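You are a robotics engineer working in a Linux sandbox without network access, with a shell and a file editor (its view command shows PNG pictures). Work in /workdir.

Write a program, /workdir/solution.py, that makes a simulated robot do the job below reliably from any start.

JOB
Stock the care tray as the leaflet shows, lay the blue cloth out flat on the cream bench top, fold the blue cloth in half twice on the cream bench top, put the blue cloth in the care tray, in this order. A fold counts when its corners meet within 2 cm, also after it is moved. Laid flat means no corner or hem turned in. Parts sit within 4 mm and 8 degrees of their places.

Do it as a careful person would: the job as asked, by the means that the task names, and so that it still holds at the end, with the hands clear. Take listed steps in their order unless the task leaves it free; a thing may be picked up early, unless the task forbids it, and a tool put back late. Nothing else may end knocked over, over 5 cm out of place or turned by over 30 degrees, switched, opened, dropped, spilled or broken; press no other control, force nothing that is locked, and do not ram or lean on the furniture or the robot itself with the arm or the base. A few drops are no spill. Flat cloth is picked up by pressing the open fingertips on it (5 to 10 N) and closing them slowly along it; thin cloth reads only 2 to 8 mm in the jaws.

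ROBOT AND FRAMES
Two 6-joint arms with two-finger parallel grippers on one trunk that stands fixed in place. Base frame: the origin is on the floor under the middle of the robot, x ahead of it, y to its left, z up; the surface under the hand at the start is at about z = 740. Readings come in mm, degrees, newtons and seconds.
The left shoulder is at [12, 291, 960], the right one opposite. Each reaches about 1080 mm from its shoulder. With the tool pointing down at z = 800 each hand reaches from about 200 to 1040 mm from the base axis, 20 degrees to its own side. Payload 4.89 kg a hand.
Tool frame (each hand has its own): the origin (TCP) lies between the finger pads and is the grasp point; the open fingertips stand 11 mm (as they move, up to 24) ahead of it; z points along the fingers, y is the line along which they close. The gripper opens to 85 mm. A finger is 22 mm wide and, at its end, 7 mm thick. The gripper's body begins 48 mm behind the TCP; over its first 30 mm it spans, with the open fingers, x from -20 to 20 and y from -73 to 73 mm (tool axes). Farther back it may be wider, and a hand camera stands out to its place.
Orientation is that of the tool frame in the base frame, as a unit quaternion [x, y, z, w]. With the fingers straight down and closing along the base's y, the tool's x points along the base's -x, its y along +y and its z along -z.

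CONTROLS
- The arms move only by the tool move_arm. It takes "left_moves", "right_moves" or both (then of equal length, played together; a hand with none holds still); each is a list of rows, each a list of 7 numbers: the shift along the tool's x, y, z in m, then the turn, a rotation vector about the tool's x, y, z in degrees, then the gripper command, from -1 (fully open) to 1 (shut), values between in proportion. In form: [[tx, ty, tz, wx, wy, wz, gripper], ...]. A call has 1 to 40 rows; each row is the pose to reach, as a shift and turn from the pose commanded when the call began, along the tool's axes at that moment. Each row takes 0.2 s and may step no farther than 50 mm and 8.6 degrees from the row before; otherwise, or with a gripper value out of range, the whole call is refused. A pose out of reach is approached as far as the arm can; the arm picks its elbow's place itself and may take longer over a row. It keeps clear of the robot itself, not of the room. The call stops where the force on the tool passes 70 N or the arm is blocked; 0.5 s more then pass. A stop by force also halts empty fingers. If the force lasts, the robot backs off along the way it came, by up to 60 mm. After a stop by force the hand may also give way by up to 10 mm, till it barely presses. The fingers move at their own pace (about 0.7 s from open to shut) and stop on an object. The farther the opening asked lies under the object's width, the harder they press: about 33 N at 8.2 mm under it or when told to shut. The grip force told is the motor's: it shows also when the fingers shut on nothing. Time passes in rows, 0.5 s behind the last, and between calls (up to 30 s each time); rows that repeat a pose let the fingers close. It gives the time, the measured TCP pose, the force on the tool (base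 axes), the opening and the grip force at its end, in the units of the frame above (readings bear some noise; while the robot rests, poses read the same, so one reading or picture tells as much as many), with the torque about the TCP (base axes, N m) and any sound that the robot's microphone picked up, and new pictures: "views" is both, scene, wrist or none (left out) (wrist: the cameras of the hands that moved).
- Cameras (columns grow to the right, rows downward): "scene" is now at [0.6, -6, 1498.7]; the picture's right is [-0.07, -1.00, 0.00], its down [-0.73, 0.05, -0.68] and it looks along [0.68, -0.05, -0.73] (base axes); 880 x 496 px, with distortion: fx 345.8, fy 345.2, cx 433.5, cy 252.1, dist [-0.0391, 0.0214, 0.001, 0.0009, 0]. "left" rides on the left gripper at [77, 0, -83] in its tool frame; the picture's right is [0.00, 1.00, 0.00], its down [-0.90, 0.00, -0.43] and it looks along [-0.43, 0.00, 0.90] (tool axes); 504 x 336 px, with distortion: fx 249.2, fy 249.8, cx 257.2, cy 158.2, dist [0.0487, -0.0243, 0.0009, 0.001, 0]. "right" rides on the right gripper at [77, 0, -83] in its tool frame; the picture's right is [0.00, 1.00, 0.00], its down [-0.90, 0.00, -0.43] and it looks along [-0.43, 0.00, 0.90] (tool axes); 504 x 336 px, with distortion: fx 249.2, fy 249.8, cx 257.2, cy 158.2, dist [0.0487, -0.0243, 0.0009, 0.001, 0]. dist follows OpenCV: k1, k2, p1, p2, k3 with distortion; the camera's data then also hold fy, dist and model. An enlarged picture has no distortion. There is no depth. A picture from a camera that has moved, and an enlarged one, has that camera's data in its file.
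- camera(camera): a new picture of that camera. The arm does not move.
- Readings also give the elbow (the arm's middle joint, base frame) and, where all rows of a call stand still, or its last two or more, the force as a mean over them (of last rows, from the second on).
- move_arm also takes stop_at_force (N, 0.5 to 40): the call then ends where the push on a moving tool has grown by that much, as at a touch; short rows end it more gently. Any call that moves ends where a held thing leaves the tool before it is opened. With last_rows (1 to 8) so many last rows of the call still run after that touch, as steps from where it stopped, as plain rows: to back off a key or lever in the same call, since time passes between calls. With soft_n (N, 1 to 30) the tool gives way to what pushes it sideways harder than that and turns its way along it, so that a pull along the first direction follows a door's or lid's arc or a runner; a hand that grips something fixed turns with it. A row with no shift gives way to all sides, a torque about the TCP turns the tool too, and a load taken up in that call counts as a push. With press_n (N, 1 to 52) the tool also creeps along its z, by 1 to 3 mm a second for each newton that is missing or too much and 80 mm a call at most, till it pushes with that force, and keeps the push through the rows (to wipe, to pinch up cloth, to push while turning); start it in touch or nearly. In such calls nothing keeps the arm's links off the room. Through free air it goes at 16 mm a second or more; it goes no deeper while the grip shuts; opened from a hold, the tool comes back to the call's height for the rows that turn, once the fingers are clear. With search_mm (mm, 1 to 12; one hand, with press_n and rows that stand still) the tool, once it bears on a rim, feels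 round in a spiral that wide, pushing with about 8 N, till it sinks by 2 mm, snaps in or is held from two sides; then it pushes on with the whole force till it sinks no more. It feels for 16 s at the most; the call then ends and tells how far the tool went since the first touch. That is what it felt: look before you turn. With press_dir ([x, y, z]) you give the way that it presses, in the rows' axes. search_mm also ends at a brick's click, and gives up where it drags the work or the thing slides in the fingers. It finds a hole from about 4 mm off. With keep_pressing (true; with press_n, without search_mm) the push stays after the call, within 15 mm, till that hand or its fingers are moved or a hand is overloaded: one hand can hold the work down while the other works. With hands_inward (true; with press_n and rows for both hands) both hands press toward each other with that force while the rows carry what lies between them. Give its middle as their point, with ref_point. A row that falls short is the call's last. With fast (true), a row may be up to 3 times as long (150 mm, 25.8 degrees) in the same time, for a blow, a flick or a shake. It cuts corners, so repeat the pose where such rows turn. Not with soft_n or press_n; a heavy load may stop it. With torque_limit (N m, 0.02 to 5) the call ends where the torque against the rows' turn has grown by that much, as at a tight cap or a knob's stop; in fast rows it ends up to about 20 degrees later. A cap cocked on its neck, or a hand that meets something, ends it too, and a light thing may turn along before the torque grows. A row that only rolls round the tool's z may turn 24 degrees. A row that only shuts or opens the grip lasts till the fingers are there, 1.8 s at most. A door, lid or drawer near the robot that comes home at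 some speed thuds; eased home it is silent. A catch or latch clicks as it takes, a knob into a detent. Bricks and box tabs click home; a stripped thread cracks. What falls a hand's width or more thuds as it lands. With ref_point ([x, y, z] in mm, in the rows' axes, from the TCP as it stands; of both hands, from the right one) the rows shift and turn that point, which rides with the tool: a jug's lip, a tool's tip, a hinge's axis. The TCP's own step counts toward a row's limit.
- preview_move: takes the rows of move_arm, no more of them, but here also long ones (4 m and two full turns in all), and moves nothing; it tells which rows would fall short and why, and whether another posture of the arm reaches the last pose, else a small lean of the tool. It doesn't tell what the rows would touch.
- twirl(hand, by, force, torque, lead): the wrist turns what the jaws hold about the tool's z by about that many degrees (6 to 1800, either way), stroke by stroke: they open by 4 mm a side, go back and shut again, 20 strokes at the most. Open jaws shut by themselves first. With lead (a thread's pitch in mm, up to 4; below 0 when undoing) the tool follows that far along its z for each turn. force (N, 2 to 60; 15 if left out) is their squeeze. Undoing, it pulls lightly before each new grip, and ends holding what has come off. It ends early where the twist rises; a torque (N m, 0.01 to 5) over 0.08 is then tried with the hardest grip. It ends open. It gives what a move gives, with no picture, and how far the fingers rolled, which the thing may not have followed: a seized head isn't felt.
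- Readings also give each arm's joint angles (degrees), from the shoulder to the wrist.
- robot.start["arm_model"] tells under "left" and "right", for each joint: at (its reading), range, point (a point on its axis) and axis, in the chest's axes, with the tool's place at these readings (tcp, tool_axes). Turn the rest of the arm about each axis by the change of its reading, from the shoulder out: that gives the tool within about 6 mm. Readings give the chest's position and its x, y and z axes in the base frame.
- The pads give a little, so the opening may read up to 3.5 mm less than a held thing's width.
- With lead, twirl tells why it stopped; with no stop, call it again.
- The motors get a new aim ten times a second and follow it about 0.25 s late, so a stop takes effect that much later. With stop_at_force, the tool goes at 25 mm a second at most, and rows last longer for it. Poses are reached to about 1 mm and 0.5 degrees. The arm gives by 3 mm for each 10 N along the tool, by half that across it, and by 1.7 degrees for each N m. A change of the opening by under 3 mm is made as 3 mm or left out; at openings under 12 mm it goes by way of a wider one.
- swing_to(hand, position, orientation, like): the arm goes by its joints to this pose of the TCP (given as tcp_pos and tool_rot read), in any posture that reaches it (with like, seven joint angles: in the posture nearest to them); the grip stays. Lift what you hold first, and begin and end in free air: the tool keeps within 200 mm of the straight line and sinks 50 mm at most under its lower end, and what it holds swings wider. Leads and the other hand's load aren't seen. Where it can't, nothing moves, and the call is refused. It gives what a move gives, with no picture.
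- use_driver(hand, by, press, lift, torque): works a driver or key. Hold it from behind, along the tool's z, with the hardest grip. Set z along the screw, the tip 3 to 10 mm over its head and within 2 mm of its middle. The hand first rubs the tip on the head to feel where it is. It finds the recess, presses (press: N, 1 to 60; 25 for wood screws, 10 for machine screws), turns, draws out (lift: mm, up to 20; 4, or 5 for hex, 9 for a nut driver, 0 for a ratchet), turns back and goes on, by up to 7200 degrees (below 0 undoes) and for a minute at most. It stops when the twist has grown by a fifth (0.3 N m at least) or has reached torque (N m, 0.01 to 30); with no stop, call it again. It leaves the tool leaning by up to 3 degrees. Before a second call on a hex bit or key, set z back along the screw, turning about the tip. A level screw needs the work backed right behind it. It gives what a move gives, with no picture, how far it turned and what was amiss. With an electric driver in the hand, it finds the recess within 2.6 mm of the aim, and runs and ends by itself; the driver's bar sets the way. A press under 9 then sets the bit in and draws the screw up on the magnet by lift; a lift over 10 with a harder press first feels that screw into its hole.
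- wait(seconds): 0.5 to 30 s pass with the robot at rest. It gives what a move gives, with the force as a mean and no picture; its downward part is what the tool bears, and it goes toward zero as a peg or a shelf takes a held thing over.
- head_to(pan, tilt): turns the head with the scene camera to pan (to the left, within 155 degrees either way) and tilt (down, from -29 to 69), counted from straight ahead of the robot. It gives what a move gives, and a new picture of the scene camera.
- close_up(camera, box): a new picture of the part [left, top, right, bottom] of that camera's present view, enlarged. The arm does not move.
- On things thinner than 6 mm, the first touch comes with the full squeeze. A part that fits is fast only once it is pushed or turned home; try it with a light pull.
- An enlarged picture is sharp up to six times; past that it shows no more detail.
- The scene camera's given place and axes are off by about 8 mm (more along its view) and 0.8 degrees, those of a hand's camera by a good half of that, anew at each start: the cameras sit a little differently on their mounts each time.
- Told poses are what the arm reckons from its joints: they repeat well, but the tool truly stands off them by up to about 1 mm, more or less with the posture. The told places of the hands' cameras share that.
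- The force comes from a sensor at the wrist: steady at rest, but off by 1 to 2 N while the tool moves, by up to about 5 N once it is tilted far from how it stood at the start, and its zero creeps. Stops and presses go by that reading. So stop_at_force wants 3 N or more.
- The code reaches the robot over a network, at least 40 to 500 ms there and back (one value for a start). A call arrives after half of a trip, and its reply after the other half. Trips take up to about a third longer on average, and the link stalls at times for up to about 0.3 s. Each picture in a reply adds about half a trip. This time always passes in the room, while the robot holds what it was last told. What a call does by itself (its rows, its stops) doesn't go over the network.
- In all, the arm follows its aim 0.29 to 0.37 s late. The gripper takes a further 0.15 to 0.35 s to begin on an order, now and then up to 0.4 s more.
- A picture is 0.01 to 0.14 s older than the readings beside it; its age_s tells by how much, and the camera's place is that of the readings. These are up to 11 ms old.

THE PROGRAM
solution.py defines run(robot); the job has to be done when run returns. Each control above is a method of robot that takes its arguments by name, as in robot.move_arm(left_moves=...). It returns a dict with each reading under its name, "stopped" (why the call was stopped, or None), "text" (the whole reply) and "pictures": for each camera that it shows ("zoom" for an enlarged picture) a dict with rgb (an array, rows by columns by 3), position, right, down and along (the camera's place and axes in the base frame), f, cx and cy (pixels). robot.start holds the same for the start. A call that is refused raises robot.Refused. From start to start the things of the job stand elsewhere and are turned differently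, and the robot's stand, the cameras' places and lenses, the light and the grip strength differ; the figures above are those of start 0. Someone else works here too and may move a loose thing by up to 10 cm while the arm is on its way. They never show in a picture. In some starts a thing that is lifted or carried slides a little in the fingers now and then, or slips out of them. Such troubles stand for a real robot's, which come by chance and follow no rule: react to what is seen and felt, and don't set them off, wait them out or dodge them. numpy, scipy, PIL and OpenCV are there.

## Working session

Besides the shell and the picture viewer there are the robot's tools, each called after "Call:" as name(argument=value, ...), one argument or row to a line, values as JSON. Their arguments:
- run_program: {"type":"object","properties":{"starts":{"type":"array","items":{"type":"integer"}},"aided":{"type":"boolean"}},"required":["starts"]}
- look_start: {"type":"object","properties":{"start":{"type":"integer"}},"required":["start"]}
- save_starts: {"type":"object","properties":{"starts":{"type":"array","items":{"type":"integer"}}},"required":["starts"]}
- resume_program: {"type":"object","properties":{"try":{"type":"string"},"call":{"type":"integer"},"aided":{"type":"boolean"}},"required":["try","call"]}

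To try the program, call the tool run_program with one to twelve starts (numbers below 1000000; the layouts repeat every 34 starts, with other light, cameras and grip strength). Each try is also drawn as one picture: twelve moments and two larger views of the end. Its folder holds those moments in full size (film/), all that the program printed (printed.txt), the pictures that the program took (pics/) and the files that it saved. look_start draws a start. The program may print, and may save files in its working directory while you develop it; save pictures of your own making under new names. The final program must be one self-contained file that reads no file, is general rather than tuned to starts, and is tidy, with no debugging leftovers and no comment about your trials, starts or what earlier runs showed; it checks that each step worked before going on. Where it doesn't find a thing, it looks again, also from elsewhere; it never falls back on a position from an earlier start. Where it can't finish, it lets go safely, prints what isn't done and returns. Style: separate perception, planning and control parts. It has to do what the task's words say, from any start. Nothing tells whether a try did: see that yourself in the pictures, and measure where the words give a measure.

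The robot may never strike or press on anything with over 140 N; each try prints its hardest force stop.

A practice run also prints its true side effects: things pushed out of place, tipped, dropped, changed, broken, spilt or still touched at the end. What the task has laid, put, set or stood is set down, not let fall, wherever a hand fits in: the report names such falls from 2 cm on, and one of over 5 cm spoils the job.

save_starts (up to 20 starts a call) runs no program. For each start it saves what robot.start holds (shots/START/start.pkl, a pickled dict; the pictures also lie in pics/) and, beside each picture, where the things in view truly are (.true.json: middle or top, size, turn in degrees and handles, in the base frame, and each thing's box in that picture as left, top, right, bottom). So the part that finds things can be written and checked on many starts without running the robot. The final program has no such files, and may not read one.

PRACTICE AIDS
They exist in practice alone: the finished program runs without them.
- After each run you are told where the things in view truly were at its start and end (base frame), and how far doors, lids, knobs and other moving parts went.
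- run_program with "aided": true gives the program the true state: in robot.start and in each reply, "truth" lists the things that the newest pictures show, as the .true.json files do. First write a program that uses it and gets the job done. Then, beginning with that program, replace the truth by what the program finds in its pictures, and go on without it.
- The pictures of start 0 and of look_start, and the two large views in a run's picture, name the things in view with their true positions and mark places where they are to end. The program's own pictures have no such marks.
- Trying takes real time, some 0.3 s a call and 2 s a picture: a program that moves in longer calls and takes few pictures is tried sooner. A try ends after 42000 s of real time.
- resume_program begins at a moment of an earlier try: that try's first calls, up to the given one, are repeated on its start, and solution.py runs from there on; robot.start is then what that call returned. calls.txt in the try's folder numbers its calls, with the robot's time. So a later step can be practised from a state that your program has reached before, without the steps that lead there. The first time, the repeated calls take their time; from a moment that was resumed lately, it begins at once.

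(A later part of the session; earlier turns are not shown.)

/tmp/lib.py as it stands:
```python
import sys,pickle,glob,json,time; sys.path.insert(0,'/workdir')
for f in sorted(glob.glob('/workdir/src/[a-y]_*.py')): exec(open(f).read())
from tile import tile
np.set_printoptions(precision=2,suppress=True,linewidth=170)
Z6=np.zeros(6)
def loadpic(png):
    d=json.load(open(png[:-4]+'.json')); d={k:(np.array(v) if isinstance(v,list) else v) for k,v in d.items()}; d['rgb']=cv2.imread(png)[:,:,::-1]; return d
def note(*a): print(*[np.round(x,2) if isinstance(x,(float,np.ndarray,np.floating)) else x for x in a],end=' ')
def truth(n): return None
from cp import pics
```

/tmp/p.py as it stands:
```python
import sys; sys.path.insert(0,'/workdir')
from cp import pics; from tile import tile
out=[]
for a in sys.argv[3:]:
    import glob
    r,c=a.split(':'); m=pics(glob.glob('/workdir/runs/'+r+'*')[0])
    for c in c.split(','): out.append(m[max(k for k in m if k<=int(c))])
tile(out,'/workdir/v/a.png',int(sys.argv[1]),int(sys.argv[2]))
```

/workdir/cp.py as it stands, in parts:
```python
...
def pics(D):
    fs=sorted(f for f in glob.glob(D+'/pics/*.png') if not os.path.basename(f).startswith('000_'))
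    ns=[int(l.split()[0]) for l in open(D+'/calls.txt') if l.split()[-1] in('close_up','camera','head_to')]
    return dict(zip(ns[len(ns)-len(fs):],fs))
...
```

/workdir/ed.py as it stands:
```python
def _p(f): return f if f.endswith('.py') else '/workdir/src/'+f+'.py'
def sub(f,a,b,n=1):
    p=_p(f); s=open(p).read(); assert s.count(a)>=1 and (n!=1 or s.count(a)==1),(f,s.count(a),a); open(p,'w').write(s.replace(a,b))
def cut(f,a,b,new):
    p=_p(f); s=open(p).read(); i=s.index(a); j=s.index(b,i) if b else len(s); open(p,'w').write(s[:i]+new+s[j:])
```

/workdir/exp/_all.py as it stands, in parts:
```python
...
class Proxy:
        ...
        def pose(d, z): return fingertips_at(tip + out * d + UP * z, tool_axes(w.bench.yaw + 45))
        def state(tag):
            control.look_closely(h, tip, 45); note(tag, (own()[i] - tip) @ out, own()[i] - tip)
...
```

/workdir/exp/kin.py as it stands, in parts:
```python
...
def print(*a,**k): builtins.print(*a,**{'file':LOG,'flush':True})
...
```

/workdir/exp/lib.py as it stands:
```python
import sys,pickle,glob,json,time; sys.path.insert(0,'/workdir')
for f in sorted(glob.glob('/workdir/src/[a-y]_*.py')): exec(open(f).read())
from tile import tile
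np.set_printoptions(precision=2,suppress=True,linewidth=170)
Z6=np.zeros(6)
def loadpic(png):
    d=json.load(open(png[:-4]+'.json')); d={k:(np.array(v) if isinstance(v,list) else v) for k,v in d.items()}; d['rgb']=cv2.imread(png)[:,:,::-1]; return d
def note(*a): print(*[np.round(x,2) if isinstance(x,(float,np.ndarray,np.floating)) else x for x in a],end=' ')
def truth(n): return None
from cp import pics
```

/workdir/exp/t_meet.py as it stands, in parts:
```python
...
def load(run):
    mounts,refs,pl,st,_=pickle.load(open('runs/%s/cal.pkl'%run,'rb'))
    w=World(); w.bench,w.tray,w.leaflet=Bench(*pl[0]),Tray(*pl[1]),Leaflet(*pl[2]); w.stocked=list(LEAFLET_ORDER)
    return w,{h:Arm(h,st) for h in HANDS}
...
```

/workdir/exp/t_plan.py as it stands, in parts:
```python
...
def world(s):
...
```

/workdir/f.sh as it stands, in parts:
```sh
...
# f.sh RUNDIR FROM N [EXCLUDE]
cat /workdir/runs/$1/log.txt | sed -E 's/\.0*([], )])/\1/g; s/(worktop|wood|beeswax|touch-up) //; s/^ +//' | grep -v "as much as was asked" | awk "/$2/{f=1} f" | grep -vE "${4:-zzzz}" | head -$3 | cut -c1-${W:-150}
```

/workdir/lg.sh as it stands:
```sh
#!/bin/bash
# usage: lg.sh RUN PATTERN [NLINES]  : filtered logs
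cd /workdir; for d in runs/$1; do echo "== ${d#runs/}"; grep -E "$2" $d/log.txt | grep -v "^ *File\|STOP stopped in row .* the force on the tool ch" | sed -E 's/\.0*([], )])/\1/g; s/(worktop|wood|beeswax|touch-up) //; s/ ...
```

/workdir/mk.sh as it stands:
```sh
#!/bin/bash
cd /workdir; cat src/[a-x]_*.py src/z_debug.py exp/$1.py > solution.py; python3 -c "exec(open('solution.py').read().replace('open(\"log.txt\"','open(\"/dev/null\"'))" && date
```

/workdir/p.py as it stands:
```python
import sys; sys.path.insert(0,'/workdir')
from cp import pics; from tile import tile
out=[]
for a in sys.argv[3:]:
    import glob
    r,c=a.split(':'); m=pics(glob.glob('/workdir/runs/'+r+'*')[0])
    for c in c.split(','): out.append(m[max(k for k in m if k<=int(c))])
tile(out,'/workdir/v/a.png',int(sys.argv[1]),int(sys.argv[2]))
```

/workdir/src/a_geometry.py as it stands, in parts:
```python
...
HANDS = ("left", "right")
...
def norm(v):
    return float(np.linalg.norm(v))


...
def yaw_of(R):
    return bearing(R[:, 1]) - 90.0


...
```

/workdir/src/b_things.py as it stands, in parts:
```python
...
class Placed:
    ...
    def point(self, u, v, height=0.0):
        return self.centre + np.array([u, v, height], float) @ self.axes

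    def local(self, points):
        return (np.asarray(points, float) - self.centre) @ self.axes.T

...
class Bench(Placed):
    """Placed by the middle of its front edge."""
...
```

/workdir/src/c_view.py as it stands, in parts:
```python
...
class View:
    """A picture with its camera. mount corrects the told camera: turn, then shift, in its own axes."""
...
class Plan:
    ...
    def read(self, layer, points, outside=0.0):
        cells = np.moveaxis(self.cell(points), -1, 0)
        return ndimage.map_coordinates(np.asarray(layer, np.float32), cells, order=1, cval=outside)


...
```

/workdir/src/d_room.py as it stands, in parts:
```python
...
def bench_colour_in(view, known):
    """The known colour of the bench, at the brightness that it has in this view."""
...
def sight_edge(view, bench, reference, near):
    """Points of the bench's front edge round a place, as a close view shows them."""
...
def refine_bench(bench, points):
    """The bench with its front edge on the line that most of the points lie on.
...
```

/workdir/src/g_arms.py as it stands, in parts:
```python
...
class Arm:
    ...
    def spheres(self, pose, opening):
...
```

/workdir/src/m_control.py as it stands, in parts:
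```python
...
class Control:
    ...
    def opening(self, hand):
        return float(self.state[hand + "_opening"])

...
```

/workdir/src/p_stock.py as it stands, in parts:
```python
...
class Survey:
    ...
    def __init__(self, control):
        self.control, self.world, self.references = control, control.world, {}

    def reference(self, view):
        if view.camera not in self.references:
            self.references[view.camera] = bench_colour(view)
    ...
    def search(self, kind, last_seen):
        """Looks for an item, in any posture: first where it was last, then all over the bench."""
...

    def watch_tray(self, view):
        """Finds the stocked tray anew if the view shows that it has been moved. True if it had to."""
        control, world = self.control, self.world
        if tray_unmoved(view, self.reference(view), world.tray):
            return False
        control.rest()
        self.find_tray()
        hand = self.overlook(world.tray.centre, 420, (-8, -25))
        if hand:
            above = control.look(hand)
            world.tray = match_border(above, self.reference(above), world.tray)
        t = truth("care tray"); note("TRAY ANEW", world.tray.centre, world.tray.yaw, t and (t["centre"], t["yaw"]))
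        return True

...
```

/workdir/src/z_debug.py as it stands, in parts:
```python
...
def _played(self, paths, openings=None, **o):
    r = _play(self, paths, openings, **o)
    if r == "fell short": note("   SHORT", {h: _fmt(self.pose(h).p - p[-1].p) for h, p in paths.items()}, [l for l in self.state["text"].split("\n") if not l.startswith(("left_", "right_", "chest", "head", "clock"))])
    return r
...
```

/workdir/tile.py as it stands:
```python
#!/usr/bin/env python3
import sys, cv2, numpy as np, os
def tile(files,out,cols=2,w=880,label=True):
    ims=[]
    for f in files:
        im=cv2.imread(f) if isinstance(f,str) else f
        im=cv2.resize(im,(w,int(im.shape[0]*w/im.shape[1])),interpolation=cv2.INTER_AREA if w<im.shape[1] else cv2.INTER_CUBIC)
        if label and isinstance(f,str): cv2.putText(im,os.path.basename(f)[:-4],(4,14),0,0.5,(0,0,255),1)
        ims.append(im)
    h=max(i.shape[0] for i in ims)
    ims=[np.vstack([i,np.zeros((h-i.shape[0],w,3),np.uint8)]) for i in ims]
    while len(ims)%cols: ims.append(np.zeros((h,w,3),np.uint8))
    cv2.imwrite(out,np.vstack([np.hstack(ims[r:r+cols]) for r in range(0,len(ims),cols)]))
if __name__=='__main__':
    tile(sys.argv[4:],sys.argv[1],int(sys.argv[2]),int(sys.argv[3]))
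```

```bash
cd /workdir && python3 - <<'E'
from ed import *
sub('p_stock','''control, control.world, {}

    def reference''','''control, control.world, {}
        self.rough_bench, self.edge_points = None, []

    def reference''')
sub('p_stock','''    def watch_tray(self, view):''','''    def watch_edge(self, view, near):
        """Adds what the view shows of the bench's front edge to what is known of it."""
        self.rough_bench = self.rough_bench or self.world.bench
        self.edge_points.append(sight_edge(view, self.rough_bench, self.reference(view), near))
        self.world.bench = refine_bench(self.rough_bench, np.vstack(self.edge_points))
        note("edge", len(self.edge_points[-1]), self.world.bench.point(0, self.world.bench.local(near)[1]), self.world.bench.yaw)

    def watch_tray(self, view):''')
E
cat cp.py; cat > exp/t_edge2.py <<'E'
exec(open('/workdir/exp/lib.py').read()); import re
for d in sorted(glob.glob('runs/072*')+glob.glob('runs/075*')+glob.glob('runs/059*')):
    try: mounts,refs,pl,*_=pickle.load(open(d+'/cal.pkl','rb'))
    except Exception: continue
    rough=Bench(*pl[0]); m=pics(d); P=[]; out=[]
    for l in open(d+'/log.txt'):
        g=re.search(r'#(\d+) edge \d+ \[.*?,(.*?),',l)
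        if not g: continue
        k=max(k for k in m if k<=int(g[1]) and re.search('left|right',m[k])); cam='left' if 'left' in m[k] else 'right'
        v=View(loadpic(m[k]),cam,mounts[cam]); near=rough.point(100,float(g[2]))
        P.append(sight_edge(v,rough,bench_colour_in(v,refs[cam]),near)); b=refine_bench(rough,np.vstack(P)); out.append((b.point(0,float(g[2]))[0],b.yaw))
    o=np.array(out); print(d[5:],len(o),'%.1f'%rough.centre[0],o[:2,0].round(1),'%.1f..%.1f'%(o[2:,0].min(),o[2:,0].max()),'%.2f'%abs(o[2:,1]).max())
E
python3 exp/t_edge2.py | sed 's/_start/:/' | paste - - 
```

```text
#!/usr/bin/env python3
# usage: cp.py RUNDIR COLS WIDTH call call ...  -> v/a.png with the pictures of these calls
import sys,glob,os
sys.path.insert(0,'/workdir'); from tile import tile
def pics(D):
    fs=sorted(f for f in glob.glob(D+'/pics/*.png') if not os.path.basename(f).startswith('000_'))
    ns=[int(l.split()[0]) for l in open(D+'/calls.txt') if l.split()[-1] in('close_up','camera','head_to')]
    return dict(zip(ns[len(ns)-len(fs):],fs))
if __name__=='__main__':
    out=[]
    for a in sys.argv[4:]:
        D='/workdir/runs/'+sys.argv[1]
        if ':' in a: s,a=a.split(':'); D=D.split('_start')[0]+'_start'+s
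        m=pics(D); out.append(m[max(k for k in m if k<=int(a))])
    tile(out,'/workdir/v/a.png',int(sys.argv[2]),int(sys.argv[3]))
059:12 16 530.8 [529.7 529.6] 529.3..529.8 0.14	059:15 15 430.0 [429.9 427.8] 431.1..432.4 0.21
059:16 9 531.2 [530.  529.6] 529.2..529.6 0.11	059:17 15 530.4 [529.4 529.3] 529.3..529.4 0.01
059:19 8 480.2 [479.3 479.1] 479.0..479.2 0.08	059:20 9 479.4 [478.9 478.8] 478.8..479.0 0.02
059:24 13 481.0 [479.6 479.5] 479.5..479.7 0.07	059:25 13 531.2 [529.5 529.4] 529.2..529.4 0.05
059:26 10 481.0 [481. 480.] 479.5..479.8 0.10	059:28 8 533.2 [530.9 530.8] 530.5..530.8 0.09
059:29 10 481.4 [480.7 480.7] 480.0..481.2 0.16	072:32 10 481.0 [481.1 479.8] 479.7..479.8 0.06
072:33 16 481.0 [481. 480.] 479.8..480.1 0.14	072:34 27 480.6 [480.5 480.4] 480.0..480.3 0.06
072:35 24 480.8 [478.9 478.6] 478.7..478.9 0.07	072:36 8 481.4 [479.9 479.7] 479.5..479.8 0.12
072:37 41 481.9 [482.7 482.7] 479.7..482.7 0.25	072:38 4 482.0 [479.3 479.5] 479.5..479.6 0.05
072:39 11 480.0 [479.3 479.5] 479.0..479.6 0.10	072:40 10 530.0 [529.2 529.1] 529.0..529.1 0.06
072:41 24 529.6 [529.6 530.1] 530.1..530.3 0.05	072:42 10 530.8 [531.  531.3] 531.0..531.2 0.08
072:43 3 526.0 [529.6 529.4] 529.1..529.1 0.18	075:44 10 482.0 [479.6 479.5] 479.5..479.9 0.11
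075:45 9 481.4 [481.  480.7] 480.4..480.6 0.07	075:46 22 530.8 [529.6 529.2] 529.0..529.3 0.10
075:47 14 580.0 [580.  580.8] 580.2..580.6 0.05	075:48 53 478.6 [479.2 478.8] 478.8..480.0 0.25
075:49 26 430.0 [427.2 424. ] 429.9..430.3 0.20	075:50 43 530.2 [530.4 529.8] 529.3..529.8 0.19
075:51 14 531.4 [529.7 529.7] 529.9..529.9 0.04	075:52 12 482.0 [479.2 479.2] 479.1..479.3 0.05
075:53 10 482.0 [479.7 479.7] 479.5..479.7 0.02	075:54 9 480.4 [479.3 479.3] 479.3..479.6 0.06
075:55 12 580.6 [579.6 579.9] 579.4..579.8 0.16	
```

```bash
cd /workdir && python3 - <<'E'
from ed import *
sub('z_debug','''    if r == "fell short": note("   SHORT", {h''','''    if "meet the other arm" in self.state["text"]:
        for tag, P in (("now", {h: self.pose(h) for h in HANDS}), ("goal", {h: paths[h][-1] if h in paths else self.pose(h) for h in HANDS})):
            A, B = [self.arms[h].spheres(P[h], self.opening(h)) for h in HANDS]
            D = np.linalg.norm(A[:, None, :3] - B[None, :, :3], axis=2) - A[:, 3:] - B[:, 3]
            note("   MEET", tag, [(round(D.flat[i]), *map(int, np.unravel_index(i, D.shape))) for i in np.argsort(D, axis=None)[:3]], [(P[h].p.round(), P[h].R[:, 2], round(yaw_of(P[h].R))) for h in HANDS], [self.state[h + "_joint angles"] for h in HANDS])
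    if r == "fell short": note("   SHORT", {h''')
E
grep -h -B2 -A4 "SHORT" runs/075_start46/log.txt runs/075_start50/log.txt runs/075_start48/log.txt | cut -c1-230 | grep -v "TRUE\|edge"; ./mk.sh w1
```

```text
  502 #331 SMOOTH 60.4 (1 0) 19.0
  510 #335 agrees 0 148
  519 #340    SHORT {'left': '[-0.3,-0.1,-1.9]', 'right': '[-0.4,0.2,-14.1]'} (right hand out of reach, approached as far as the arm can: row 2 (row 2: the arm would meet the other arm; short by 12.0 mm and 0.0 degrees) left joint
  526 #344 FACT 0.99 0.96 sides [260.,291.,287.,272.] skew -49.5 blunt [39.,-1.,2.,-0.]
  526 #344 tray wrong 1
--
 2219 #1048 agrees 0 152
 2230 #1050 SHIFT ((0.00 0.00 [1.7,0.4,1.5]) (0.00 0.00 [1.5,0.4,1.4]))
 2231 #1051    SHORT {'left': '[-1.9,-0.3,-4.]', 'right': '[-1.3,-0.3,-24.1]'} (right hand out of reach, approached as far as the arm can: row 2 (row 2: the arm would meet the other arm; short by 21.0 mm and 0.0 degrees) left join
 2238 #1055 GAP shifted ((11 [2.,-2.,11.]) (10 [-5.,-3.,8.])) sil [148.,298.,144.,290.] [141.,301.,140.,287.] 5.24 0.52
 2247 #1059 agrees 9 212
--
 1517 #832 SMOOTH -268.0 (0 1) 19.0
 1526 #835    SHORT {'left': '[80.8,-14.6,-23.8]'} (left hand out of reach, approached as far as the arm can: row 1 (row 1: the arm would meet the other arm; short by 22.0 mm and 0.0 degrees) left joints allow a turn about the too
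 1528 #839 agrees 0 122
 1548 #851 FACT 0.97 0.95 sides [289.,288.,255.,267.] skew 44.1 blunt [1.,-2.,5.,20.]
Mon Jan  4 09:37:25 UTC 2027
```

Call:
run_program(
  starts=[56,57,58,59,60,61,62,63,64,65,83,77],
  aided=true,
)

```text
start 56: the program ran to its end; ended at 937 s after 474 calls; force stops 0; side effects: none; picture: runs/076_start56/film.png
truly, at the start (base frame, mm): care tray middle [620.0, -55.0, 760.0], turned -92.0 degrees; worktop oil bottle middle [656.0, -374.0, 793.0], turned -167.0 degrees; wood soap bottle middle [616.0, -313.0, 789.0], turned -157.0 degrees; beeswax jar middle [785.0, -132.0, 766.0], turned 170.0 degrees; touch-up stick middle [877.0, -283.0, 775.0], turned 53.0 degrees; touch-up pen middle [837.0, 94.0, 776.0], turned -124.0 degrees; blue cloth middle [666.0, 302.0, 759.0], its own corners [[624.0, 400.0, 741.0], [667.0, 316.0, 742.0], [777.0, 214.0, 741.0], [610.0, 310.0, 741.0]], 24% lying open; cream bench top top [880.0, 100.0, 740.0], turned -90.0 degrees; care tray top [621.0, -9.0, 746.0], turned -92.0 degrees
truly, at the end (base frame, mm): care tray middle [620.0, -55.0, 760.0], turned -92.0 degrees; worktop oil bottle middle [694.0, -163.0, 799.0], turned -90.0 degrees; wood soap bottle middle [642.0, -161.0, 795.0], turned -90.0 degrees; beeswax jar middle [585.0, -159.0, 772.0], turned -85.0 degrees; touch-up stick middle [531.0, -131.0, 781.0], turned 23.0 degrees; touch-up pen middle [529.0, -182.0, 782.0], turned 146.0 degrees; blue cloth middle [615.0, -8.0, 749.0], its own corners [[545.0, -76.0, 750.0], [550.0, -77.0, 749.0], [539.0, -74.0, 747.0], [539.0, -71.0, 747.0]], 27% lying open; cream bench top top [880.0, 100.0, 740.0], turned -90.0 degrees; care tray top [621.0, -9.0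, 746.0], turned -92.0 degrees
Done: the tray is stocked, and the cloth lies folded in it.

start 57: the program ran to its end; ended at 1080 s after 598 calls; force stops 0; side effects: none; picture: runs/076_start57/film.png
truly, at the start (base frame, mm): care tray middle [715.0, -145.0, 760.0], turned -91.0 degrees; worktop oil bottle middle [835.0, -385.0, 793.0], turned 118.0 degrees; wood soap bottle middle [723.0, -399.0, 789.0], turned -140.0 degrees; beeswax jar middle [670.0, -497.0, 766.0], turned 69.0 degrees; touch-up stick middle [595.0, -420.0, 775.0], turned -148.0 degrees; touch-up pen middle [968.0, -9.0, 776.0], turned -101.0 degrees; blue cloth middle [733.0, 216.0, 757.0], its own corners [[729.0, 344.0, 741.0], [713.0, 223.0, 741.0], [794.0, 100.0, 741.0], [685.0, 229.0, 755.0]], 19% lying open; cream bench top top [930.0, 0.0, 740.0], turned -90.0 degrees; care tray top [715.0, -99.0, 746.0], turned -91.0 degrees
truly, at the end (base frame, mm): care tray middle [715.0, -145.0, 760.0], turned -91.0 degrees; worktop oil bottle middle [792.0, -251.0, 799.0], turned -92.0 degrees; wood soap bottle middle [740.0, -250.0, 795.0], turned -91.0 degrees; beeswax jar middle [683.0, -249.0, 772.0], turned -85.0 degrees; touch-up stick middle [626.0, -223.0, 781.0], turned -167.0 degrees; touch-up pen middle [626.0, -275.0, 782.0], turned 130.0 degrees; blue cloth middle [708.0, -103.0, 749.0], its own corners [[637.0, -174.0, 747.0], [640.0, -173.0, 754.0], [652.0, -178.0, 747.0], [640.0, -167.0, 756.0]], 26% lying open; cream bench top top [930.0, 0.0, 740.0], turned -90.0 degrees; care tray top [715.0, -99.0, 746.0], turned -91.0 degrees
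Done: the tray is stocked, and the cloth lies folded in it.

start 58: the program ran to its end; ended at 728 s after 433 calls; force stops 0; side effects: none; picture: runs/076_start58/film.png
truly, at the start (base frame, mm): care tray middle [663.0, -136.0, 760.0], turned -90.0 degrees; worktop oil bottle middle [873.0, -234.0, 793.0], turned -29.0 degrees; wood soap bottle middle [587.0, -330.0, 789.0], turned 115.0 degrees; beeswax jar middle [851.0, -425.0, 766.0], turned -123.0 degrees; touch-up stick middle [835.0, -55.0, 775.0], turned 113.0 degrees; touch-up pen middle [831.0, -165.0, 776.0], turned -87.0 degrees; blue cloth middle [761.0, 163.0, 756.0], its own corners [[725.0, 276.0, 741.0], [708.0, 180.0, 743.0], [853.0, 53.0, 741.0], [749.0, 199.0, 769.0]], 23% lying open; cream bench top top [880.0, 0.0, 740.0], turned -90.0 degrees; care tray top [663.0, -90.0, 746.0], turned -90.0 degrees
truly, at the end (base frame, mm): care tray middle [663.0, -136.0, 760.0], turned -90.0 degrees; worktop oil bottle middle [742.0, -241.0, 799.0], turned -87.0 degrees; wood soap bottle middle [690.0, -240.0, 795.0], turned -89.0 degrees; beeswax jar middle [632.0, -241.0, 772.0], turned -92.0 degrees; touch-up stick middle [575.0, -215.0, 781.0], turned 63.0 degrees; touch-up pen middle [577.0, -268.0, 782.0], turned -57.0 degrees; blue cloth middle [658.0, -92.0, 749.0], its own corners [[588.0, -161.0, 751.0], [593.0, -167.0, 750.0], [590.0, -166.0, 749.0], [591.0, -162.0, 747.0]], 26% lying open; cream bench top top [880.0, 0.0, 740.0], turned -90.0 degrees; care tray top [663.0, -90.0, 746.0], turned -90.0 degrees
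Done: the tray is stocked, and the cloth lies folded in it.

start 59: the program ran to its end; ended at 766 s after 502 calls; force stops 0; side effects: none; picture: runs/076_start59/film.png
truly, at the start (base frame, mm): care tray middle [720.0, -110.0, 760.0], turned -96.0 degrees; worktop oil bottle middle [812.0, -433.0, 793.0], turned 65.0 degrees; wood soap bottle middle [628.0, -344.0, 789.0], turned -40.0 degrees; beeswax jar middle [700.0, -380.0, 766.0], turned 13.0 degrees; touch-up stick middle [955.0, -417.0, 775.0], turned -41.0 degrees; touch-up pen middle [875.0, -9.0, 776.0], turned -100.0 degrees; blue cloth middle [812.0, 202.0, 759.0], its own corners [[804.0, 322.0, 743.0], [825.0, 218.0, 741.0], [907.0, 103.0, 741.0], [772.0, 250.0, 758.0]], 21% lying open; cream bench top top [930.0, 50.0, 740.0], turned -90.0 degrees; care tray top [725.0, -64.0, 746.0], turned -96.0 degrees
truly, at the end (base frame, mm): care tray middle [720.0, -110.0, 760.0], turned -96.0 degrees; worktop oil bottle middle [787.0, -222.0, 799.0], turned -94.0 degrees; wood soap bottle middle [735.0, -216.0, 795.0], turned -95.0 degrees; beeswax jar middle [678.0, -211.0, 772.0], turned -95.0 degrees; touch-up stick middle [625.0, -179.0, 781.0], turned -61.0 degrees; touch-up pen middle [621.0, -232.0, 782.0], turned 170.0 degrees; blue cloth middle [718.0, -60.0, 749.0], its own corners [[643.0, -126.0, 752.0], [644.0, -127.0, 752.0], [640.0, -125.0, 751.0], [651.0, -122.0, 752.0]], 26% lying open; cream bench top top [930.0, 50.0, 740.0], turned -90.0 degrees; care tray top [725.0, -64.0, 746.0], turned -96.0 degrees
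Done: the tray is stocked, and the cloth lies folded in it.

start 60: the program ran to its end; ended at 1019 s after 598 calls; force stops 0; side effects: none; picture: runs/076_start60/film.png
truly, at the start (base frame, mm): care tray middle [655.0, -142.0, 760.0], turned -89.0 degrees; worktop oil bottle middle [637.0, -401.0, 793.0], turned 92.0 degrees; wood soap bottle middle [529.0, -493.0, 789.0], turned -57.0 degrees; beeswax jar middle [710.0, -389.0, 766.0], turned -57.0 degrees; touch-up stick middle [946.0, -110.0, 775.0], turned -5.0 degrees; touch-up pen middle [870.0, -128.0, 776.0], turned -105.0 degrees; blue cloth middle [697.0, 176.0, 758.0], its own corners [[627.0, 281.0, 741.0], [682.0, 180.0, 741.0], [822.0, 132.0, 741.0], [633.0, 143.0, 741.0]], 26% lying open; cream bench top top [880.0, 0.0, 740.0], turned -90.0 degrees; care tray top [654.0, -96.0, 746.0], turned -89.0 degrees
truly, at the end (base frame, mm): care tray middle [655.0, -142.0, 760.0], turned -89.0 degrees; worktop oil bottle middle [735.0, -246.0, 799.0], turned -91.0 degrees; wood soap bottle middle [684.0, -247.0, 795.0], turned -90.0 degrees; beeswax jar middle [626.0, -248.0, 772.0], turned -81.0 degrees; touch-up stick middle [569.0, -223.0, 781.0], turned -35.0 degrees; touch-up pen middle [571.0, -275.0, 782.0], turned -74.0 degrees; blue cloth middle [639.0, -88.0, 749.0], its own corners [[576.0, -164.0, 750.0], [584.0, -168.0, 758.0], [582.0, -166.0, 763.0], [581.0, -165.0, 750.0]], 26% lying open; cream bench top top [880.0, 0.0, 740.0], turned -90.0 degrees; care tray top [654.0, -96.0, 746.0], turned -89.0 degrees
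Done: the tray is stocked, and the cloth lies folded in it.

start 61: the program ran to its end; ended at 939 s after 486 calls; force stops 0; side effects: none; picture: runs/076_start61/film.png
truly, at the start (base frame, mm): care tray middle [670.0, -28.0, 760.0], turned 94.0 degrees; worktop oil bottle middle [865.0, -66.0, 793.0], turned 150.0 degrees; wood soap bottle middle [703.0, -324.0, 789.0], turned -4.0 degrees; beeswax jar middle [881.0, -274.0, 766.0], turned -159.0 degrees; touch-up stick middle [840.0, -147.0, 775.0], turned 13.0 degrees; touch-up pen middle [826.0, 17.0, 776.0], turned -126.0 degrees; blue cloth middle [782.0, 367.0, 759.0], its own corners [[778.0, 469.0, 741.0], [751.0, 388.0, 741.0], [838.0, 284.0, 745.0], [754.0, 409.0, 750.0]], 17% lying open; cream bench top top [930.0, 150.0, 740.0], turned -90.0 degrees; care tray top [674.0, -74.0, 746.0], turned 94.0 degrees
truly, at the end (base frame, mm): care tray middle [668.0, -24.0, 760.0], turned 93.0 degrees; worktop oil bottle middle [584.0, 75.0, 799.0], turned 82.0 degrees; wood soap bottle middle [635.0, 79.0, 795.0], turned 93.0 degrees; beeswax jar middle [693.0, 82.0, 772.0], turned 95.0 degrees; touch-up stick middle [749.0, 60.0, 781.0], turned -18.0 degrees; touch-up pen middle [746.0, 111.0, 782.0], turned -104.0 degrees; blue cloth middle [670.0, -67.0, 749.0], its own corners [[605.0, -134.0, 756.0], [608.0, -139.0, 749.0], [604.0, -144.0, 747.0], [604.0, -141.0, 747.0]], 26% lying open; cream bench top top [930.0, 150.0, 740.0], turned -90.0 degrees; care tray top [670.0, -70.0, 746.0], turned 93.0 degrees
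Done: the tray is stocked, and the cloth lies folded in it.

start 62: the program ran to its end; ended at 819 s after 518 calls; force stops 0; side effects: none; picture: runs/076_start62/film.png
truly, at the start (base frame, mm): care tray middle [705.0, -130.0, 760.0], turned -98.0 degrees; worktop oil bottle middle [932.0, -103.0, 793.0], turned -146.0 degrees; wood soap bottle middle [662.0, -366.0, 789.0], turned 14.0 degrees; beeswax jar middle [900.0, -301.0, 766.0], turned -61.0 degrees; touch-up stick middle [748.0, -340.0, 775.0], turned -153.0 degrees; touch-up pen middle [968.0, -14.0, 776.0], turned -108.0 degrees; blue cloth middle [724.0, 268.0, 756.0], its own corners [[712.0, 379.0, 741.0], [693.0, 291.0, 741.0], [819.0, 159.0, 741.0], [637.0, 283.0, 741.0]], 30% lying open; cream bench top top [930.0, 50.0, 740.0], turned -90.0 degrees; care tray top [711.0, -84.0, 746.0], turned -98.0 degrees
truly, at the end (base frame, mm): care tray middle [705.0, -130.0, 760.0], turned -98.0 degrees; worktop oil bottle middle [767.0, -245.0, 799.0], turned -97.0 degrees; wood soap bottle middle [714.0, -238.0, 795.0], turned -99.0 degrees; beeswax jar middle [659.0, -229.0, 772.0], turned -97.0 degrees; touch-up stick middle [608.0, -197.0, 781.0], turned 166.0 degrees; touch-up pen middle [599.0, -247.0, 782.0], turned 122.0 degrees; blue cloth middle [711.0, -84.0, 749.0], its own corners [[635.0, -145.0, 758.0], [638.0, -145.0, 748.0], [634.0, -144.0, 747.0], [636.0, -146.0, 747.0]], 26% lying open; cream bench top top [930.0, 50.0, 740.0], turned -90.0 degrees; care tray top [711.0, -84.0, 746.0], turned -98.0 degrees
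Done: the tray is stocked, and the cloth lies folded in it.

start 63: the program ran to its end; ended at 1714 s after 918 calls; force stops 0; side effects: none; picture: runs/076_start63/film.png
truly, at the start (base frame, mm): care tray middle [678.0, -56.0, 760.0], turned -87.0 degrees; worktop oil bottle middle [907.0, -111.0, 793.0], turned -150.0 degrees; wood soap bottle middle [769.0, -424.0, 789.0], turned 149.0 degrees; beeswax jar middle [581.0, -305.0, 766.0], turned -81.0 degrees; touch-up stick middle [737.0, -323.0, 775.0], turned 48.0 degrees; touch-up pen middle [898.0, 64.0, 776.0], turned -84.0 degrees; blue cloth middle [705.0, 289.0, 759.0], its own corners [[702.0, 409.0, 741.0], [715.0, 309.0, 741.0], [779.0, 179.0, 741.0], [685.0, 313.0, 772.0]], 20% lying open; cream bench top top [880.0, 100.0, 740.0], turned -90.0 degrees; care tray top [676.0, -10.0, 746.0], turned -87.0 degrees
truly, at the end (base frame, mm): care tray middle [678.0, -56.0, 760.0], turned -87.0 degrees; worktop oil bottle middle [761.0, -157.0, 799.0], turned -86.0 degrees; wood soap bottle middle [710.0, -160.0, 795.0], turned -82.0 degrees; beeswax jar middle [652.0, -163.0, 772.0], turned -84.0 degrees; touch-up stick middle [595.0, -140.0, 781.0], turned 18.0 degrees; touch-up pen middle [599.0, -192.0, 782.0], turned -174.0 degrees; blue cloth middle [654.0, -13.0, 750.0], its own corners [[586.0, -85.0, 747.0], [612.0, -73.0, 763.0], [601.0, -92.0, 750.0], [587.0, -78.0, 756.0]], 26% lying open; cream bench top top [880.0, 100.0, 740.0], turned -90.0 degrees; care tray top [676.0, -10.0, 746.0], turned -87.0 degrees
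Done: the tray is stocked, and the cloth lies folded in it.

start 64: the program ran to its end; ended at 1197 s after 647 calls; force stops 0; side effects: none; picture: runs/076_start64/film.png
truly, at the start (base frame, mm): care tray middle [624.0, -238.0, 760.0], turned -90.0 degrees; worktop oil bottle middle [542.0, -503.0, 793.0], turned 25.0 degrees; wood soap bottle middle [891.0, -323.0, 789.0], turned -55.0 degrees; beeswax jar middle [835.0, -494.0, 766.0], turned 117.0 degrees; touch-up stick middle [870.0, -176.0, 775.0], turned 151.0 degrees; touch-up pen middle [829.0, -209.0, 776.0], turned -69.0 degrees; blue cloth middle [684.0, 47.0, 758.0], its own corners [[638.0, 158.0, 741.0], [642.0, 64.0, 751.0], [795.0, -35.0, 741.0], [617.0, 35.0, 741.0]], 25% lying open; cream bench top top [880.0, -100.0, 740.0], turned -90.0 degrees; care tray top [623.0, -192.0, 746.0], turned -90.0 degrees
truly, at the end (base frame, mm): care tray middle [624.0, -238.0, 760.0], turned -90.0 degrees; worktop oil bottle middle [703.0, -342.0, 799.0], turned -91.0 degrees; wood soap bottle middle [651.0, -343.0, 795.0], turned -86.0 degrees; beeswax jar middle [593.0, -344.0, 772.0], turned -94.0 degrees; touch-up stick middle [537.0, -318.0, 781.0], turned 110.0 degrees; touch-up pen middle [537.0, -370.0, 782.0], turned -38.0 degrees; blue cloth middle [611.0, -181.0, 749.0], its own corners [[548.0, -256.0, 748.0], [556.0, -255.0, 762.0], [550.0, -263.0, 752.0], [550.0, -254.0, 750.0]], 26% lying open; cream bench top top [880.0, -100.0, 740.0], turned -90.0 degrees; care tray top [623.0, -192.0, 746.0], turned -90.0 degrees
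Done: the tray is stocked, and the cloth lies folded in it.

start 65: the program ran to its end; ended at 873 s after 458 calls; force stops 0; side effects: none; picture: runs/076_start65/film.png
truly, at the start (base frame, mm): care tray middle [691.0, -191.0, 760.0], turned -85.0 degrees; worktop oil bottle middle [662.0, -422.0, 793.0], turned 115.0 degrees; wood soap bottle middle [878.0, -443.0, 789.0], turned -126.0 degrees; beeswax jar middle [776.0, -506.0, 766.0], turned -89.0 degrees; touch-up stick middle [908.0, -235.0, 775.0], turned -120.0 degrees; touch-up pen middle [985.0, -131.0, 776.0], turned -68.0 degrees; blue cloth middle [808.0, 96.0, 760.0], its own corners [[779.0, 212.0, 742.0], [766.0, 109.0, 741.0], [907.0, 1.0, 741.0], [755.0, 105.0, 787.0]], 20% lying open; cream bench top top [930.0, -50.0, 740.0], turned -90.0 degrees; care tray top [686.0, -146.0, 746.0], turned -85.0 degrees
truly, at the end (base frame, mm): care tray middle [691.0, -191.0, 760.0], turned -85.0 degrees; worktop oil bottle middle [778.0, -289.0, 799.0], turned -88.0 degrees; wood soap bottle middle [726.0, -293.0, 795.0], turned -88.0 degrees; beeswax jar middle [668.0, -299.0, 772.0], turned -83.0 degrees; touch-up stick middle [611.0, -277.0, 781.0], turned -139.0 degrees; touch-up pen middle [616.0, -330.0, 782.0], turned -38.0 degrees; blue cloth middle [680.0, -142.0, 750.0], its own corners [[617.0, -220.0, 753.0], [620.0, -212.0, 764.0], [621.0, -220.0, 765.0], [625.0, -219.0, 751.0]], 26% lying open; cream bench top top [930.0, -50.0, 740.0], turned -90.0 degrees; care tray top [686.0, -146.0, 746.0], turned -85.0 degrees
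Done: the tray is stocked, and the cloth lies folded in it.

start 83: the program ran to its end; ended at 762 s after 480 calls; force stops 0; side effects: none; picture: runs/076_start83/film.png
truly, at the start (base frame, mm): care tray middle [615.0, 207.0, 760.0], turned 81.0 degrees; worktop oil bottle middle [714.0, -143.0, 793.0], turned -107.0 degrees; wood soap bottle middle [710.0, -39.0, 789.0], turned 119.0 degrees; beeswax jar middle [527.0, -154.0, 766.0], turned -32.0 degrees; touch-up stick middle [818.0, 283.0, 775.0], turned -41.0 degrees; touch-up pen middle [823.0, 229.0, 776.0], turned -93.0 degrees; blue cloth middle [636.0, 548.0, 760.0], its own corners [[619.0, 662.0, 743.0], [633.0, 566.0, 741.0], [742.0, 457.0, 741.0], [592.0, 597.0, 776.0]], 19% lying open; cream bench top top [830.0, 350.0, 740.0], turned -90.0 degrees; care tray top [608.0, 161.0, 746.0], turned 81.0 degrees
truly, at the end (base frame, mm): care tray middle [615.0, 207.0, 760.0], turned 81.0 degrees; worktop oil bottle middle [554.0, 323.0, 799.0], turned 85.0 degrees; wood soap bottle middle [605.0, 315.0, 795.0], turned 84.0 degrees; beeswax jar middle [663.0, 306.0, 772.0], turned 80.0 degrees; touch-up stick middle [713.0, 273.0, 781.0], turned -31.0 degrees; touch-up pen middle [722.0, 324.0, 782.0], turned -42.0 degrees; blue cloth middle [600.0, 161.0, 749.0], its own corners [[538.0, 239.0, 753.0], [542.0, 240.0, 755.0], [544.0, 242.0, 758.0], [547.0, 240.0, 758.0]], 26% lying open; cream bench top top [830.0, 350.0, 740.0], turned -90.0 degrees; care tray top [608.0, 161.0, 746.0], turned 81.0 degrees
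Done: the tray is stocked, and the cloth lies folded in it.

start 77: the program ran to its end; ended at 802 s after 504 calls; force stops 0; side effects: none; picture: runs/076_start77/film.png
truly, at the start (base frame, mm): care tray middle [716.0, -127.0, 760.0], turned -86.0 degrees; worktop oil bottle middle [756.0, -405.0, 793.0], turned 25.0 degrees; wood soap bottle middle [544.0, -279.0, 789.0], turned -43.0 degrees; beeswax jar middle [635.0, -345.0, 766.0], turned -157.0 degrees; touch-up stick middle [893.0, -286.0, 775.0], turned -159.0 degrees; touch-up pen middle [864.0, -69.0, 776.0], turned -113.0 degrees; blue cloth middle [673.0, 205.0, 757.0], its own corners [[634.0, 320.0, 744.0], [645.0, 221.0, 742.0], [776.0, 131.0, 741.0], [610.0, 175.0, 741.0]], 23% lying open; cream bench top top [930.0, 50.0, 740.0], turned -90.0 degrees; care tray top [713.0, -81.0, 746.0], turned -86.0 degrees
truly, at the end (base frame, mm): care tray middle [716.0, -127.0, 760.0], turned -86.0 degrees; worktop oil bottle middle [802.0, -226.0, 799.0], turned -87.0 degrees; wood soap bottle middle [749.0, -230.0, 795.0], turned -83.0 degrees; beeswax jar middle [692.0, -234.0, 772.0], turned -83.0 degrees; touch-up stick middle [634.0, -211.0, 781.0], turned -178.0 degrees; touch-up pen middle [639.0, -262.0, 782.0], turned -83.0 degrees; blue cloth middle [706.0, -78.0, 749.0], its own corners [[640.0, -153.0, 751.0], [642.0, -148.0, 757.0], [644.0, -156.0, 755.0], [645.0, -152.0, 753.0]], 27% lying open; cream bench top top [930.0, 50.0, 740.0], turned -90.0 degrees; care tray top [713.0, -81.0, 746.0], turned -86.0 degrees
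Done: the tray is stocked, and the cloth lies folded in it.
```

```bash
cd /workdir && python3 final.py use >/dev/null; W=150 ./lg.sh '076*' 'GAP stow|BOTCH|MEET|NOWAY|NOHOVER|LOST|DROP|righting|TRAY' | sed 's/ sil.*//'
```

```text
== 076_start56
931 #473 GAP stow 13 [2,3,1,0] [[0,3,0],[11,-3,2],[6,-2,3]]
== 076_start57
699 #406    NOWAY right [576.9,325.5,812.3] [400,-520,1060]
1076 #597 GAP stow 19 [0,2,1,3] [[15,-4,0],[3,1,7],[3,7,9]]
== 076_start58
308 #226    NOWAY right [401.5,-519,1062.5] [678.7,359.5,813.8]
724 #432 GAP stow 8 [3,2,1,0] [[-1,-4,2],[2,-5,3],[-3,1,4]]
== 076_start59
238 #191 LOST 36.4
603 #413    MEET now ((16 14 24) (16 13 24) (23 14 23)) (([813,102,812] [-0,0,-1] -68) ([580,217,790] [0,0,-1] -11)) ((13.5 54.5 0 58.4 112.8 90.2 -54
603 #413    MEET goal ((2 13 24) (6 14 24) (10 13 23)) (([815,102,816] [0,0,-1] -68) ([580,217,815] [0,0,-1] -11)) ((13.5 54.5 0 58.4 112.8 90.2 -54.5
762 #501 GAP stow 11 [2,0,1,3] [[3,-1,1],[4,-2,1],[11,3,1]]
== 076_start60
123 #95 LOST 19.6
137 #108 righting None
169 #123 righting (right [647,-378.2,768.7] [0.2,0.3,-0.9] 45 [588.6,-417.5,768.5] [-0.3,0.3,-0.9])
212 #148 righting (right [563.7,-388.9,764.5] [0.5,-0.6,-0.6] 45 [601.3,-440.9,809.8] [0.6,-0,-0.8])
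1015 #597 GAP stow 14 [0,3,1,2] [[5,-1,0],[8,-4,8],[6,-2,13]]
== 076_start61
346 #224    NOWAY right [401.6,-521.1,1058.9] [665.5,376.3,813.8]
934 #485 GAP stow 13 [2,3,1,0] [[-0,3,0],[4,5,2],[1,10,9]]
== 076_start62
814 #517 GAP stow 11 [2,3,1,0] [[2,-2,0],[4,-1,1],[1,-1,11]]
== 076_start63
1709 #917 GAP stow 33 [0,2,3,1] [[15,-7,3],[1,7,9],[26,12,16]]
== 076_start64
377 #239    NOWAY right [645.5,350.3,814.3] [400,-520,1060]
381 #242    NOWAY right [645.8,350.3,814.3] [400,-520,1060]
1193 #646 GAP stow 16 [0,3,2,1] [[2,2,2],[2,-7,4],[8,1,14]]
== 076_start65
868 #457 GAP stow 16 [3,0,1,2] [[-8,-1,2],[-5,7,13],[-4,-1,14]]
== 076_start77
799 #503 GAP stow 8 [0,3,2,1] [[5,1,2],[4,-3,4],[2,5,6]]
== 076_start83
758 #479 GAP stow 10 [0,1,2,3] [[4,1,2],[6,3,5],[9,1,5]]
```

```bash
cd /workdir; python3 - <<'E'
import re,glob
import numpy as np
E={}
for f in sorted(glob.glob('runs/07[56]_*/log.txt')+glob.glob('runs/059_*/log.txt')):
    name=None
    for l in open(f):
        m=re.search(r'measure (\w+ \w+)',l)
        if m: name=m[1]
        m=re.search(r' label (-?[\d.]+) (-?[\d.]+)',l)
        if m: E.setdefault(name,[]).append((round((float(m[1])-float(m[2])+180)%360-180),f[14:16]))
for k,v in E.items(): print(k,sorted(e for e,_ in v),[x for x in v if abs(x[0])>4])
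E
sed -n '1,/STOCKED/p' runs/076_start61/log.txt | sed -E 's/\.0*([], )])/\1/g' | grep -v "force on the tool ch" | cut -c1-150 | head -40; grep -n "def label_votes" -A45 src/e_items.py | cut -d- -f2-
```

```text
worktop oil [-6, -4, -3, -3, -2, -2, -2, -2, -1, -1, -1, -1, -1, -1, -1, -1, 0, 0, 0, 0, 1, 1, 1, 1, 1, 1, 1, 1, 2, 2, 2, 2, 3, 3, 4, 10, 11, 12, 12, 144, 169] [(-6, '16'), (11, '28'), (12, '29'), (169, '49'), (10, '57'), (12, '57'), (144, '65')]
wood soap [-4, -4, -4, -4, -3, -3, -3, -3, -2, -2, -2, -2, -2, -2, -2, -1, -1, -1, -1, -1, -1, -1, -1, -1, -1, 0, 0, 0, 0, 0, 0, 1, 1, 1, 1, 2, 2, 150] [(150, '27')]
beeswax jar [-4, -3, -3, -3, -3, -3, -2, -2, -2, -2, -1, -1, -1, -1, -1, -1, -1, -1, 0, 0, 0, 0, 0, 0, 0, 1, 1, 1, 1, 1, 1, 2, 2, 2, 2, 2, 2, 3, 5] [(5, '64')]
    8 #4 leaflet 0.80
   66 #47 leaflet 0.80
   74 #52 measure worktop oil bottle 0.88 ([865,-64.7,740] [-0,0,1]) [-0,1.4,-0]
   78 #55 measure worktop oil bottle 0.63 ([865.3,-66.3,740.1] [-0,0,1]) [0.3,-0.3,0.1]
   82 #58 measure worktop oil bottle 0.76 ([865.1,-65.5,740.1] [0,-0,1]) [0.1,0.4,0.1]
   82 #58 label 61 60.0
   85 #61 measure worktop oil bottle 0.76 ([864.7,-65.2,740.1] [0,0,1]) [-0.2,0.9,0.1]
   95 #65 grip 38.8 20.5
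  102 #75 tray 0.34 [-0.1,-0.3,0] 94.4 ([-0.3,0.4,-20] 94)
  109 #78 down [-0.1,0.1,0.1] [0.1,0.4,0.4]
  117 #85 measure wood soap bottle 0.89 ([703.1,-323.8,740.1] [0,0,1]) [0.1,0.3,0.1]
  117 #85 label 267 266.0
  122 #88 measure wood soap bottle 0.84 ([702.7,-324.1,740.1] [0,-0,1]) [-0.3,-0.2,0.1]
  132 #92 grip 30.8 19.9
  139 #102 tray 0.38 [0.1,0.3,0] 94.3 ([-0.3,0.6,-20] 94)
  147 #105 down [-0.1,0.1,0.1] [1.1,-0.4,0.3]
  154 #112 measure beeswax jar 0.85 ([880.8,-274.2,740.1] [0,0,1]) [-0.2,-0.2,0.1]
  154 #112 label 110 111.0
  159 #115 measure beeswax jar 0.82 ([880.1,-273.9,740.2] [0,0,1]) [-0.9,0.1,0.2]
  167 #119 grip 47.2 20.4
  175 #129 tray 0.24 [-0.2,-0,0] 94.4 ([-0.4,0.6,-20] 94)
  182 #132 down [0.3,-0.8,0] [0.9,-0.1,1.5]
  189 #139 measure touch-up stick 0.94 ([840.2,-146.2,740] [-0,0,1]) [0.2,0.8,-0]
  189 #139 label None 283.0
  192 #142 measure touch-up stick 0.96 ([840.1,-146.2,740] [0,0,1]) [0.1,0.8,0]
  200 #146 grip 20.8 20.4
  206 #156 tray 0.46 [0.2,0.3,0] 94.3 ([-0.3,0.9,-20] 94)
  214 #159 down [-0.3,0.6,-0.2] [0.3,-0.1,1.5]
  220 #166 measure touch-up pen 0.91 ([825.5,17.6,740] [0,0,1]) [-0.5,0.7,0]
  220 #166 label None 144.0
  223 #169 measure touch-up pen 0.85 ([825.3,17.8,740.1] [0,0,1]) [-0.6,0.8,0.1]
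  231 #173 grip 14 15.1
  236 #183 tray 0.32 [-0.3,-0.1,0] 94.5 ([-0.3,0.9,-20] 94)
  244 #186 down [-0,-0.2,-0.2] [0.9,-0.2,0.4]
  247 #190 STOCKED
159:def label_votes(view, reference, item):
    """For each degree round the item: up to +1 where this view shows its label, down to -1 where its bare body."""
    kind = item.kind
    _, outward = ring(item.foot, kind.radius, 360)
    heights = np.linspace(*kind.label[:2], 14)
    shade = shades(view.colours(item.foot + kind.radius * outward + heights[:, None, None] * UP), reference)
    colourless = np.exp(-0.5 * ((shade[..., 1] / 0.08) ** 2 + (shade[..., 2] / 0.14) ** 2))
    white = np.nan_to_num(colourless * np.interp(shade[..., 0], (-0.72, -0.52), (0, 1)))
    squarely = outward @ unit(view.eye - item.foot - UP * heights.mean())
    return (2 * np.percentile(white, 85, axis=0) - 1) * np.clip(squarely * 4 - 0.6, 0, 1)


def label_bearing(kind, votes):
    """The middle of the label, or None while the votes leave it open."""
    fits = ndimage.convolve1d(votes, np.ones(kind.label[2]), mode="wrap")
    best = int(np.argmax(fits))
    rival = fits[abs(wrap(np.arange(360) - best)) > 12].max()
    return float(best) if fits[best] > rival + 2 else None


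def item_skin(view, item):
    """How the colours change along the item's side that faces the camera, by height and angle."""
    kind, foot, axis = item
    toward = unit(cross(cross(axis, view.eye - foot), axis))
    heights, angles = np.arange(-1.5, kind.height + 5), np.radians(np.arange(-36, 37, 6))
    radii = np.interp(heights, [z for band in kind.bands for z in band[:2]], [r for band in kind.bands for r in band[2:4]])
    outward = np.outer(np.cos(angles), toward) + np.outer(np.sin(angles), cross(axis, toward))
    seen = tones(view.colours(foot + heights[:, None, None] * axis + radii[:, None, None] * outward))
    return seen[3:] - seen[:-3]


def item_slide(view, item, skin):
    """How far the item has slid along its axis, away from its top, since its skin was seen."""
    slides = np.arange(-6.0, min(item.kind.height - item.kind.hold + 18, 40))
    errors = [np.nanmean(abs(item_skin(view, item._replace(foot=item.foot - slide * item.axis)) - skin)[3:]) for slide in slides]
    return float(slides[np.nanargmin(errors * np.where(slides, 1.3 + 0.01 * abs(slides), 1))])


def right_way_round(views, item):
    """The item, or the same with its ends swapped if the joint under its cap is seen at the other end."""
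    kind, joint = item.kind, item.kind.bands[-1][0]

    def evidence(each):
        changes = [abs(item_skin(view, each)[joint - 3:joint + 4].mean(2)) for view in views]
        return np.percentile(np.nan_to_num(changes).max(1), 10)
```

```bash
cd /workdir && sed -n '/FLAT/,$p' runs/076_start63/log.txt | grep -v "TRUE\|edge\|agrees\|tray wrong" | sed -E 's/\.0*([], )])/\1/g' | cut -c1-170; python3 p.py 4 400 076_start63:$(grep -E "FLAT|GAP (fold|stow)" runs/076_start63/log.txt | awk '{print substr($2,2)}' | paste -sd,)
```

```text
 1440 #787 FLAT
 1460 #793 SHIFT ((0 0 [2.7,-0.8,1]) (0 0 [0.6,2.6,1.3]))
 1468 #798 FACT 0.99 0.97 sides [283,289,285,290] skew 8 blunt [-1,3,6,3]
 1468 #798 GAP shifted ((289 [289,-4,1]) (288 [288,-4,0])) sil [283,291,293,285] [289,285,290,283] 6.59 0.99
 1483 #804 SHIFT ((0 0 [3.4,-0,1.2]) (0 0 [1.8,0,0.9]))
 1491 #809 FACT 0.98 0.95 sides [289,289,278,288] skew 9.90 blunt [2,2,5,3]
 1491 #809 CLASP 84.8 [[-7,315],[-15,27],[274,30],[271,319]] true [[272,321,2],[276,28,1],[-18,24,-2],[-10,315,-16]]
 1505 #815 scooped (40/40 10/40)
 1509 #817 clasped ((2 4.31) (1.50 5.25)) [[270,323,1],[276,28,1],[-13,24,14],[-18,303,18]]
 1513 #819 PIC 819 drift [-1,2,0] [[270,322,2],[276,28,1],[192,27,88],[196,304,96]]
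 1513 #820 PIC 820 drift [0.5,-1,0] [[270,322,2],[276,28,1],[192,28,88],[196,304,96]]
 1516 #822 down [[276,321,1],[276,28,1],[256,27,25],[259,307,32]]
 1529 #828 GAP fold ((17 [0,-10,14]) (12 [-8,-3,8])) sil [295,148,294,141] [297,138,302,130] 8.53 0.51
 1529 #828 at [[277,320,1],[277,28,1],[269,25,9],[277,310,15]]
 1547 #834 SHIFT ((0 0 [2.7,1.5,1.8]) (0 0 [0.9,0.3,1.4]))
 1555 #839 GAP shifted ((13 [-5,10,7]) (13 [-10,-1,9])) sil [146,295,144,292] [140,296,132,293] 4.68 0.51
 1568 #845 SHIFT ((0 0 [2.3,0.5,1.2]) (10 10 [4.6,2.7,1.1]))
 1578 #853 CLASP 38.5 [[-18,174],[-16,44],[283,55],[276,193]] true [[284,51,1],[-11,32,-3],[-17,42,5],[274,49,11]]
 1593 #859 scooped (10/46 20/33)
 1596 #861 clasped ((2.40 4.25) (2 6.16)) [[281,53,1],[-8,34,1],[-14,43,13],[272,52,10]]
 1600 #863 PIC 863 drift [-1,2.5,0] [[281,53,1],[188,47,81],[200,53,89],[271,52,11]]
 1600 #864 PIC 864 drift [-3.5,-2.5,0] [[281,53,1],[188,47,81],[200,53,89],[271,52,11]]
 1603 #866 down [[284,55,1],[246,57,18],[261,51,25],[275,51,5]]
 1616 #872 GAP fold 25 [0,3,2,1] [[-9,-3,3],[6,5,4],[-8,12,21]] sil [142,146,155,142] [133,149,154,143] 5.41 0.26
 1616 #872 at [[283,53,1],[275,65,22],[289,58,5],[274,50,4]]
 1635 #878 SHIFT ((0 0 [2.3,0.9,2]) (4 0 [2.2,2.6,2.7]))
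 1642 #883 GAP shifted 26 [0,3,2,1] [[-2,9,3],[5,-7,4],[14,6,21]] sil [147,151,146,152] [149,146,146,140] 4.52 0.27
 1656 #889 SHIFT ((0 0 [2.3,0.1,2.1]) (0 0 [2.3,1,2.7]))
 1666 #897 CLASP 45.1 [[-21,186],[-17,42],[121,37],[127,186]] true [[-22,48,-9],[-13,52,18],[-19,40,-0],[-26,57,-3]]
 1680 #903 scooped (10/52 10/40)
 1684 #905 clasped ((4.30 9.27) (5.20 5.86)) [[-19,49,16],[-8,62,12],[-16,41,16],[-21,60,19]]
 1698 #911 PIC 911 hang [[-1,-63,-2],[1,-50,-14],[-0,-70,-5],[0,-52,2]]
 1709 #917 GAP stow 33 [0,2,3,1] [[15,-7,3],[1,7,9],[26,12,16]] sil [144,148,148,157] [139,142,141,151] 7.23 0.27
 1709 #917 DONE
```

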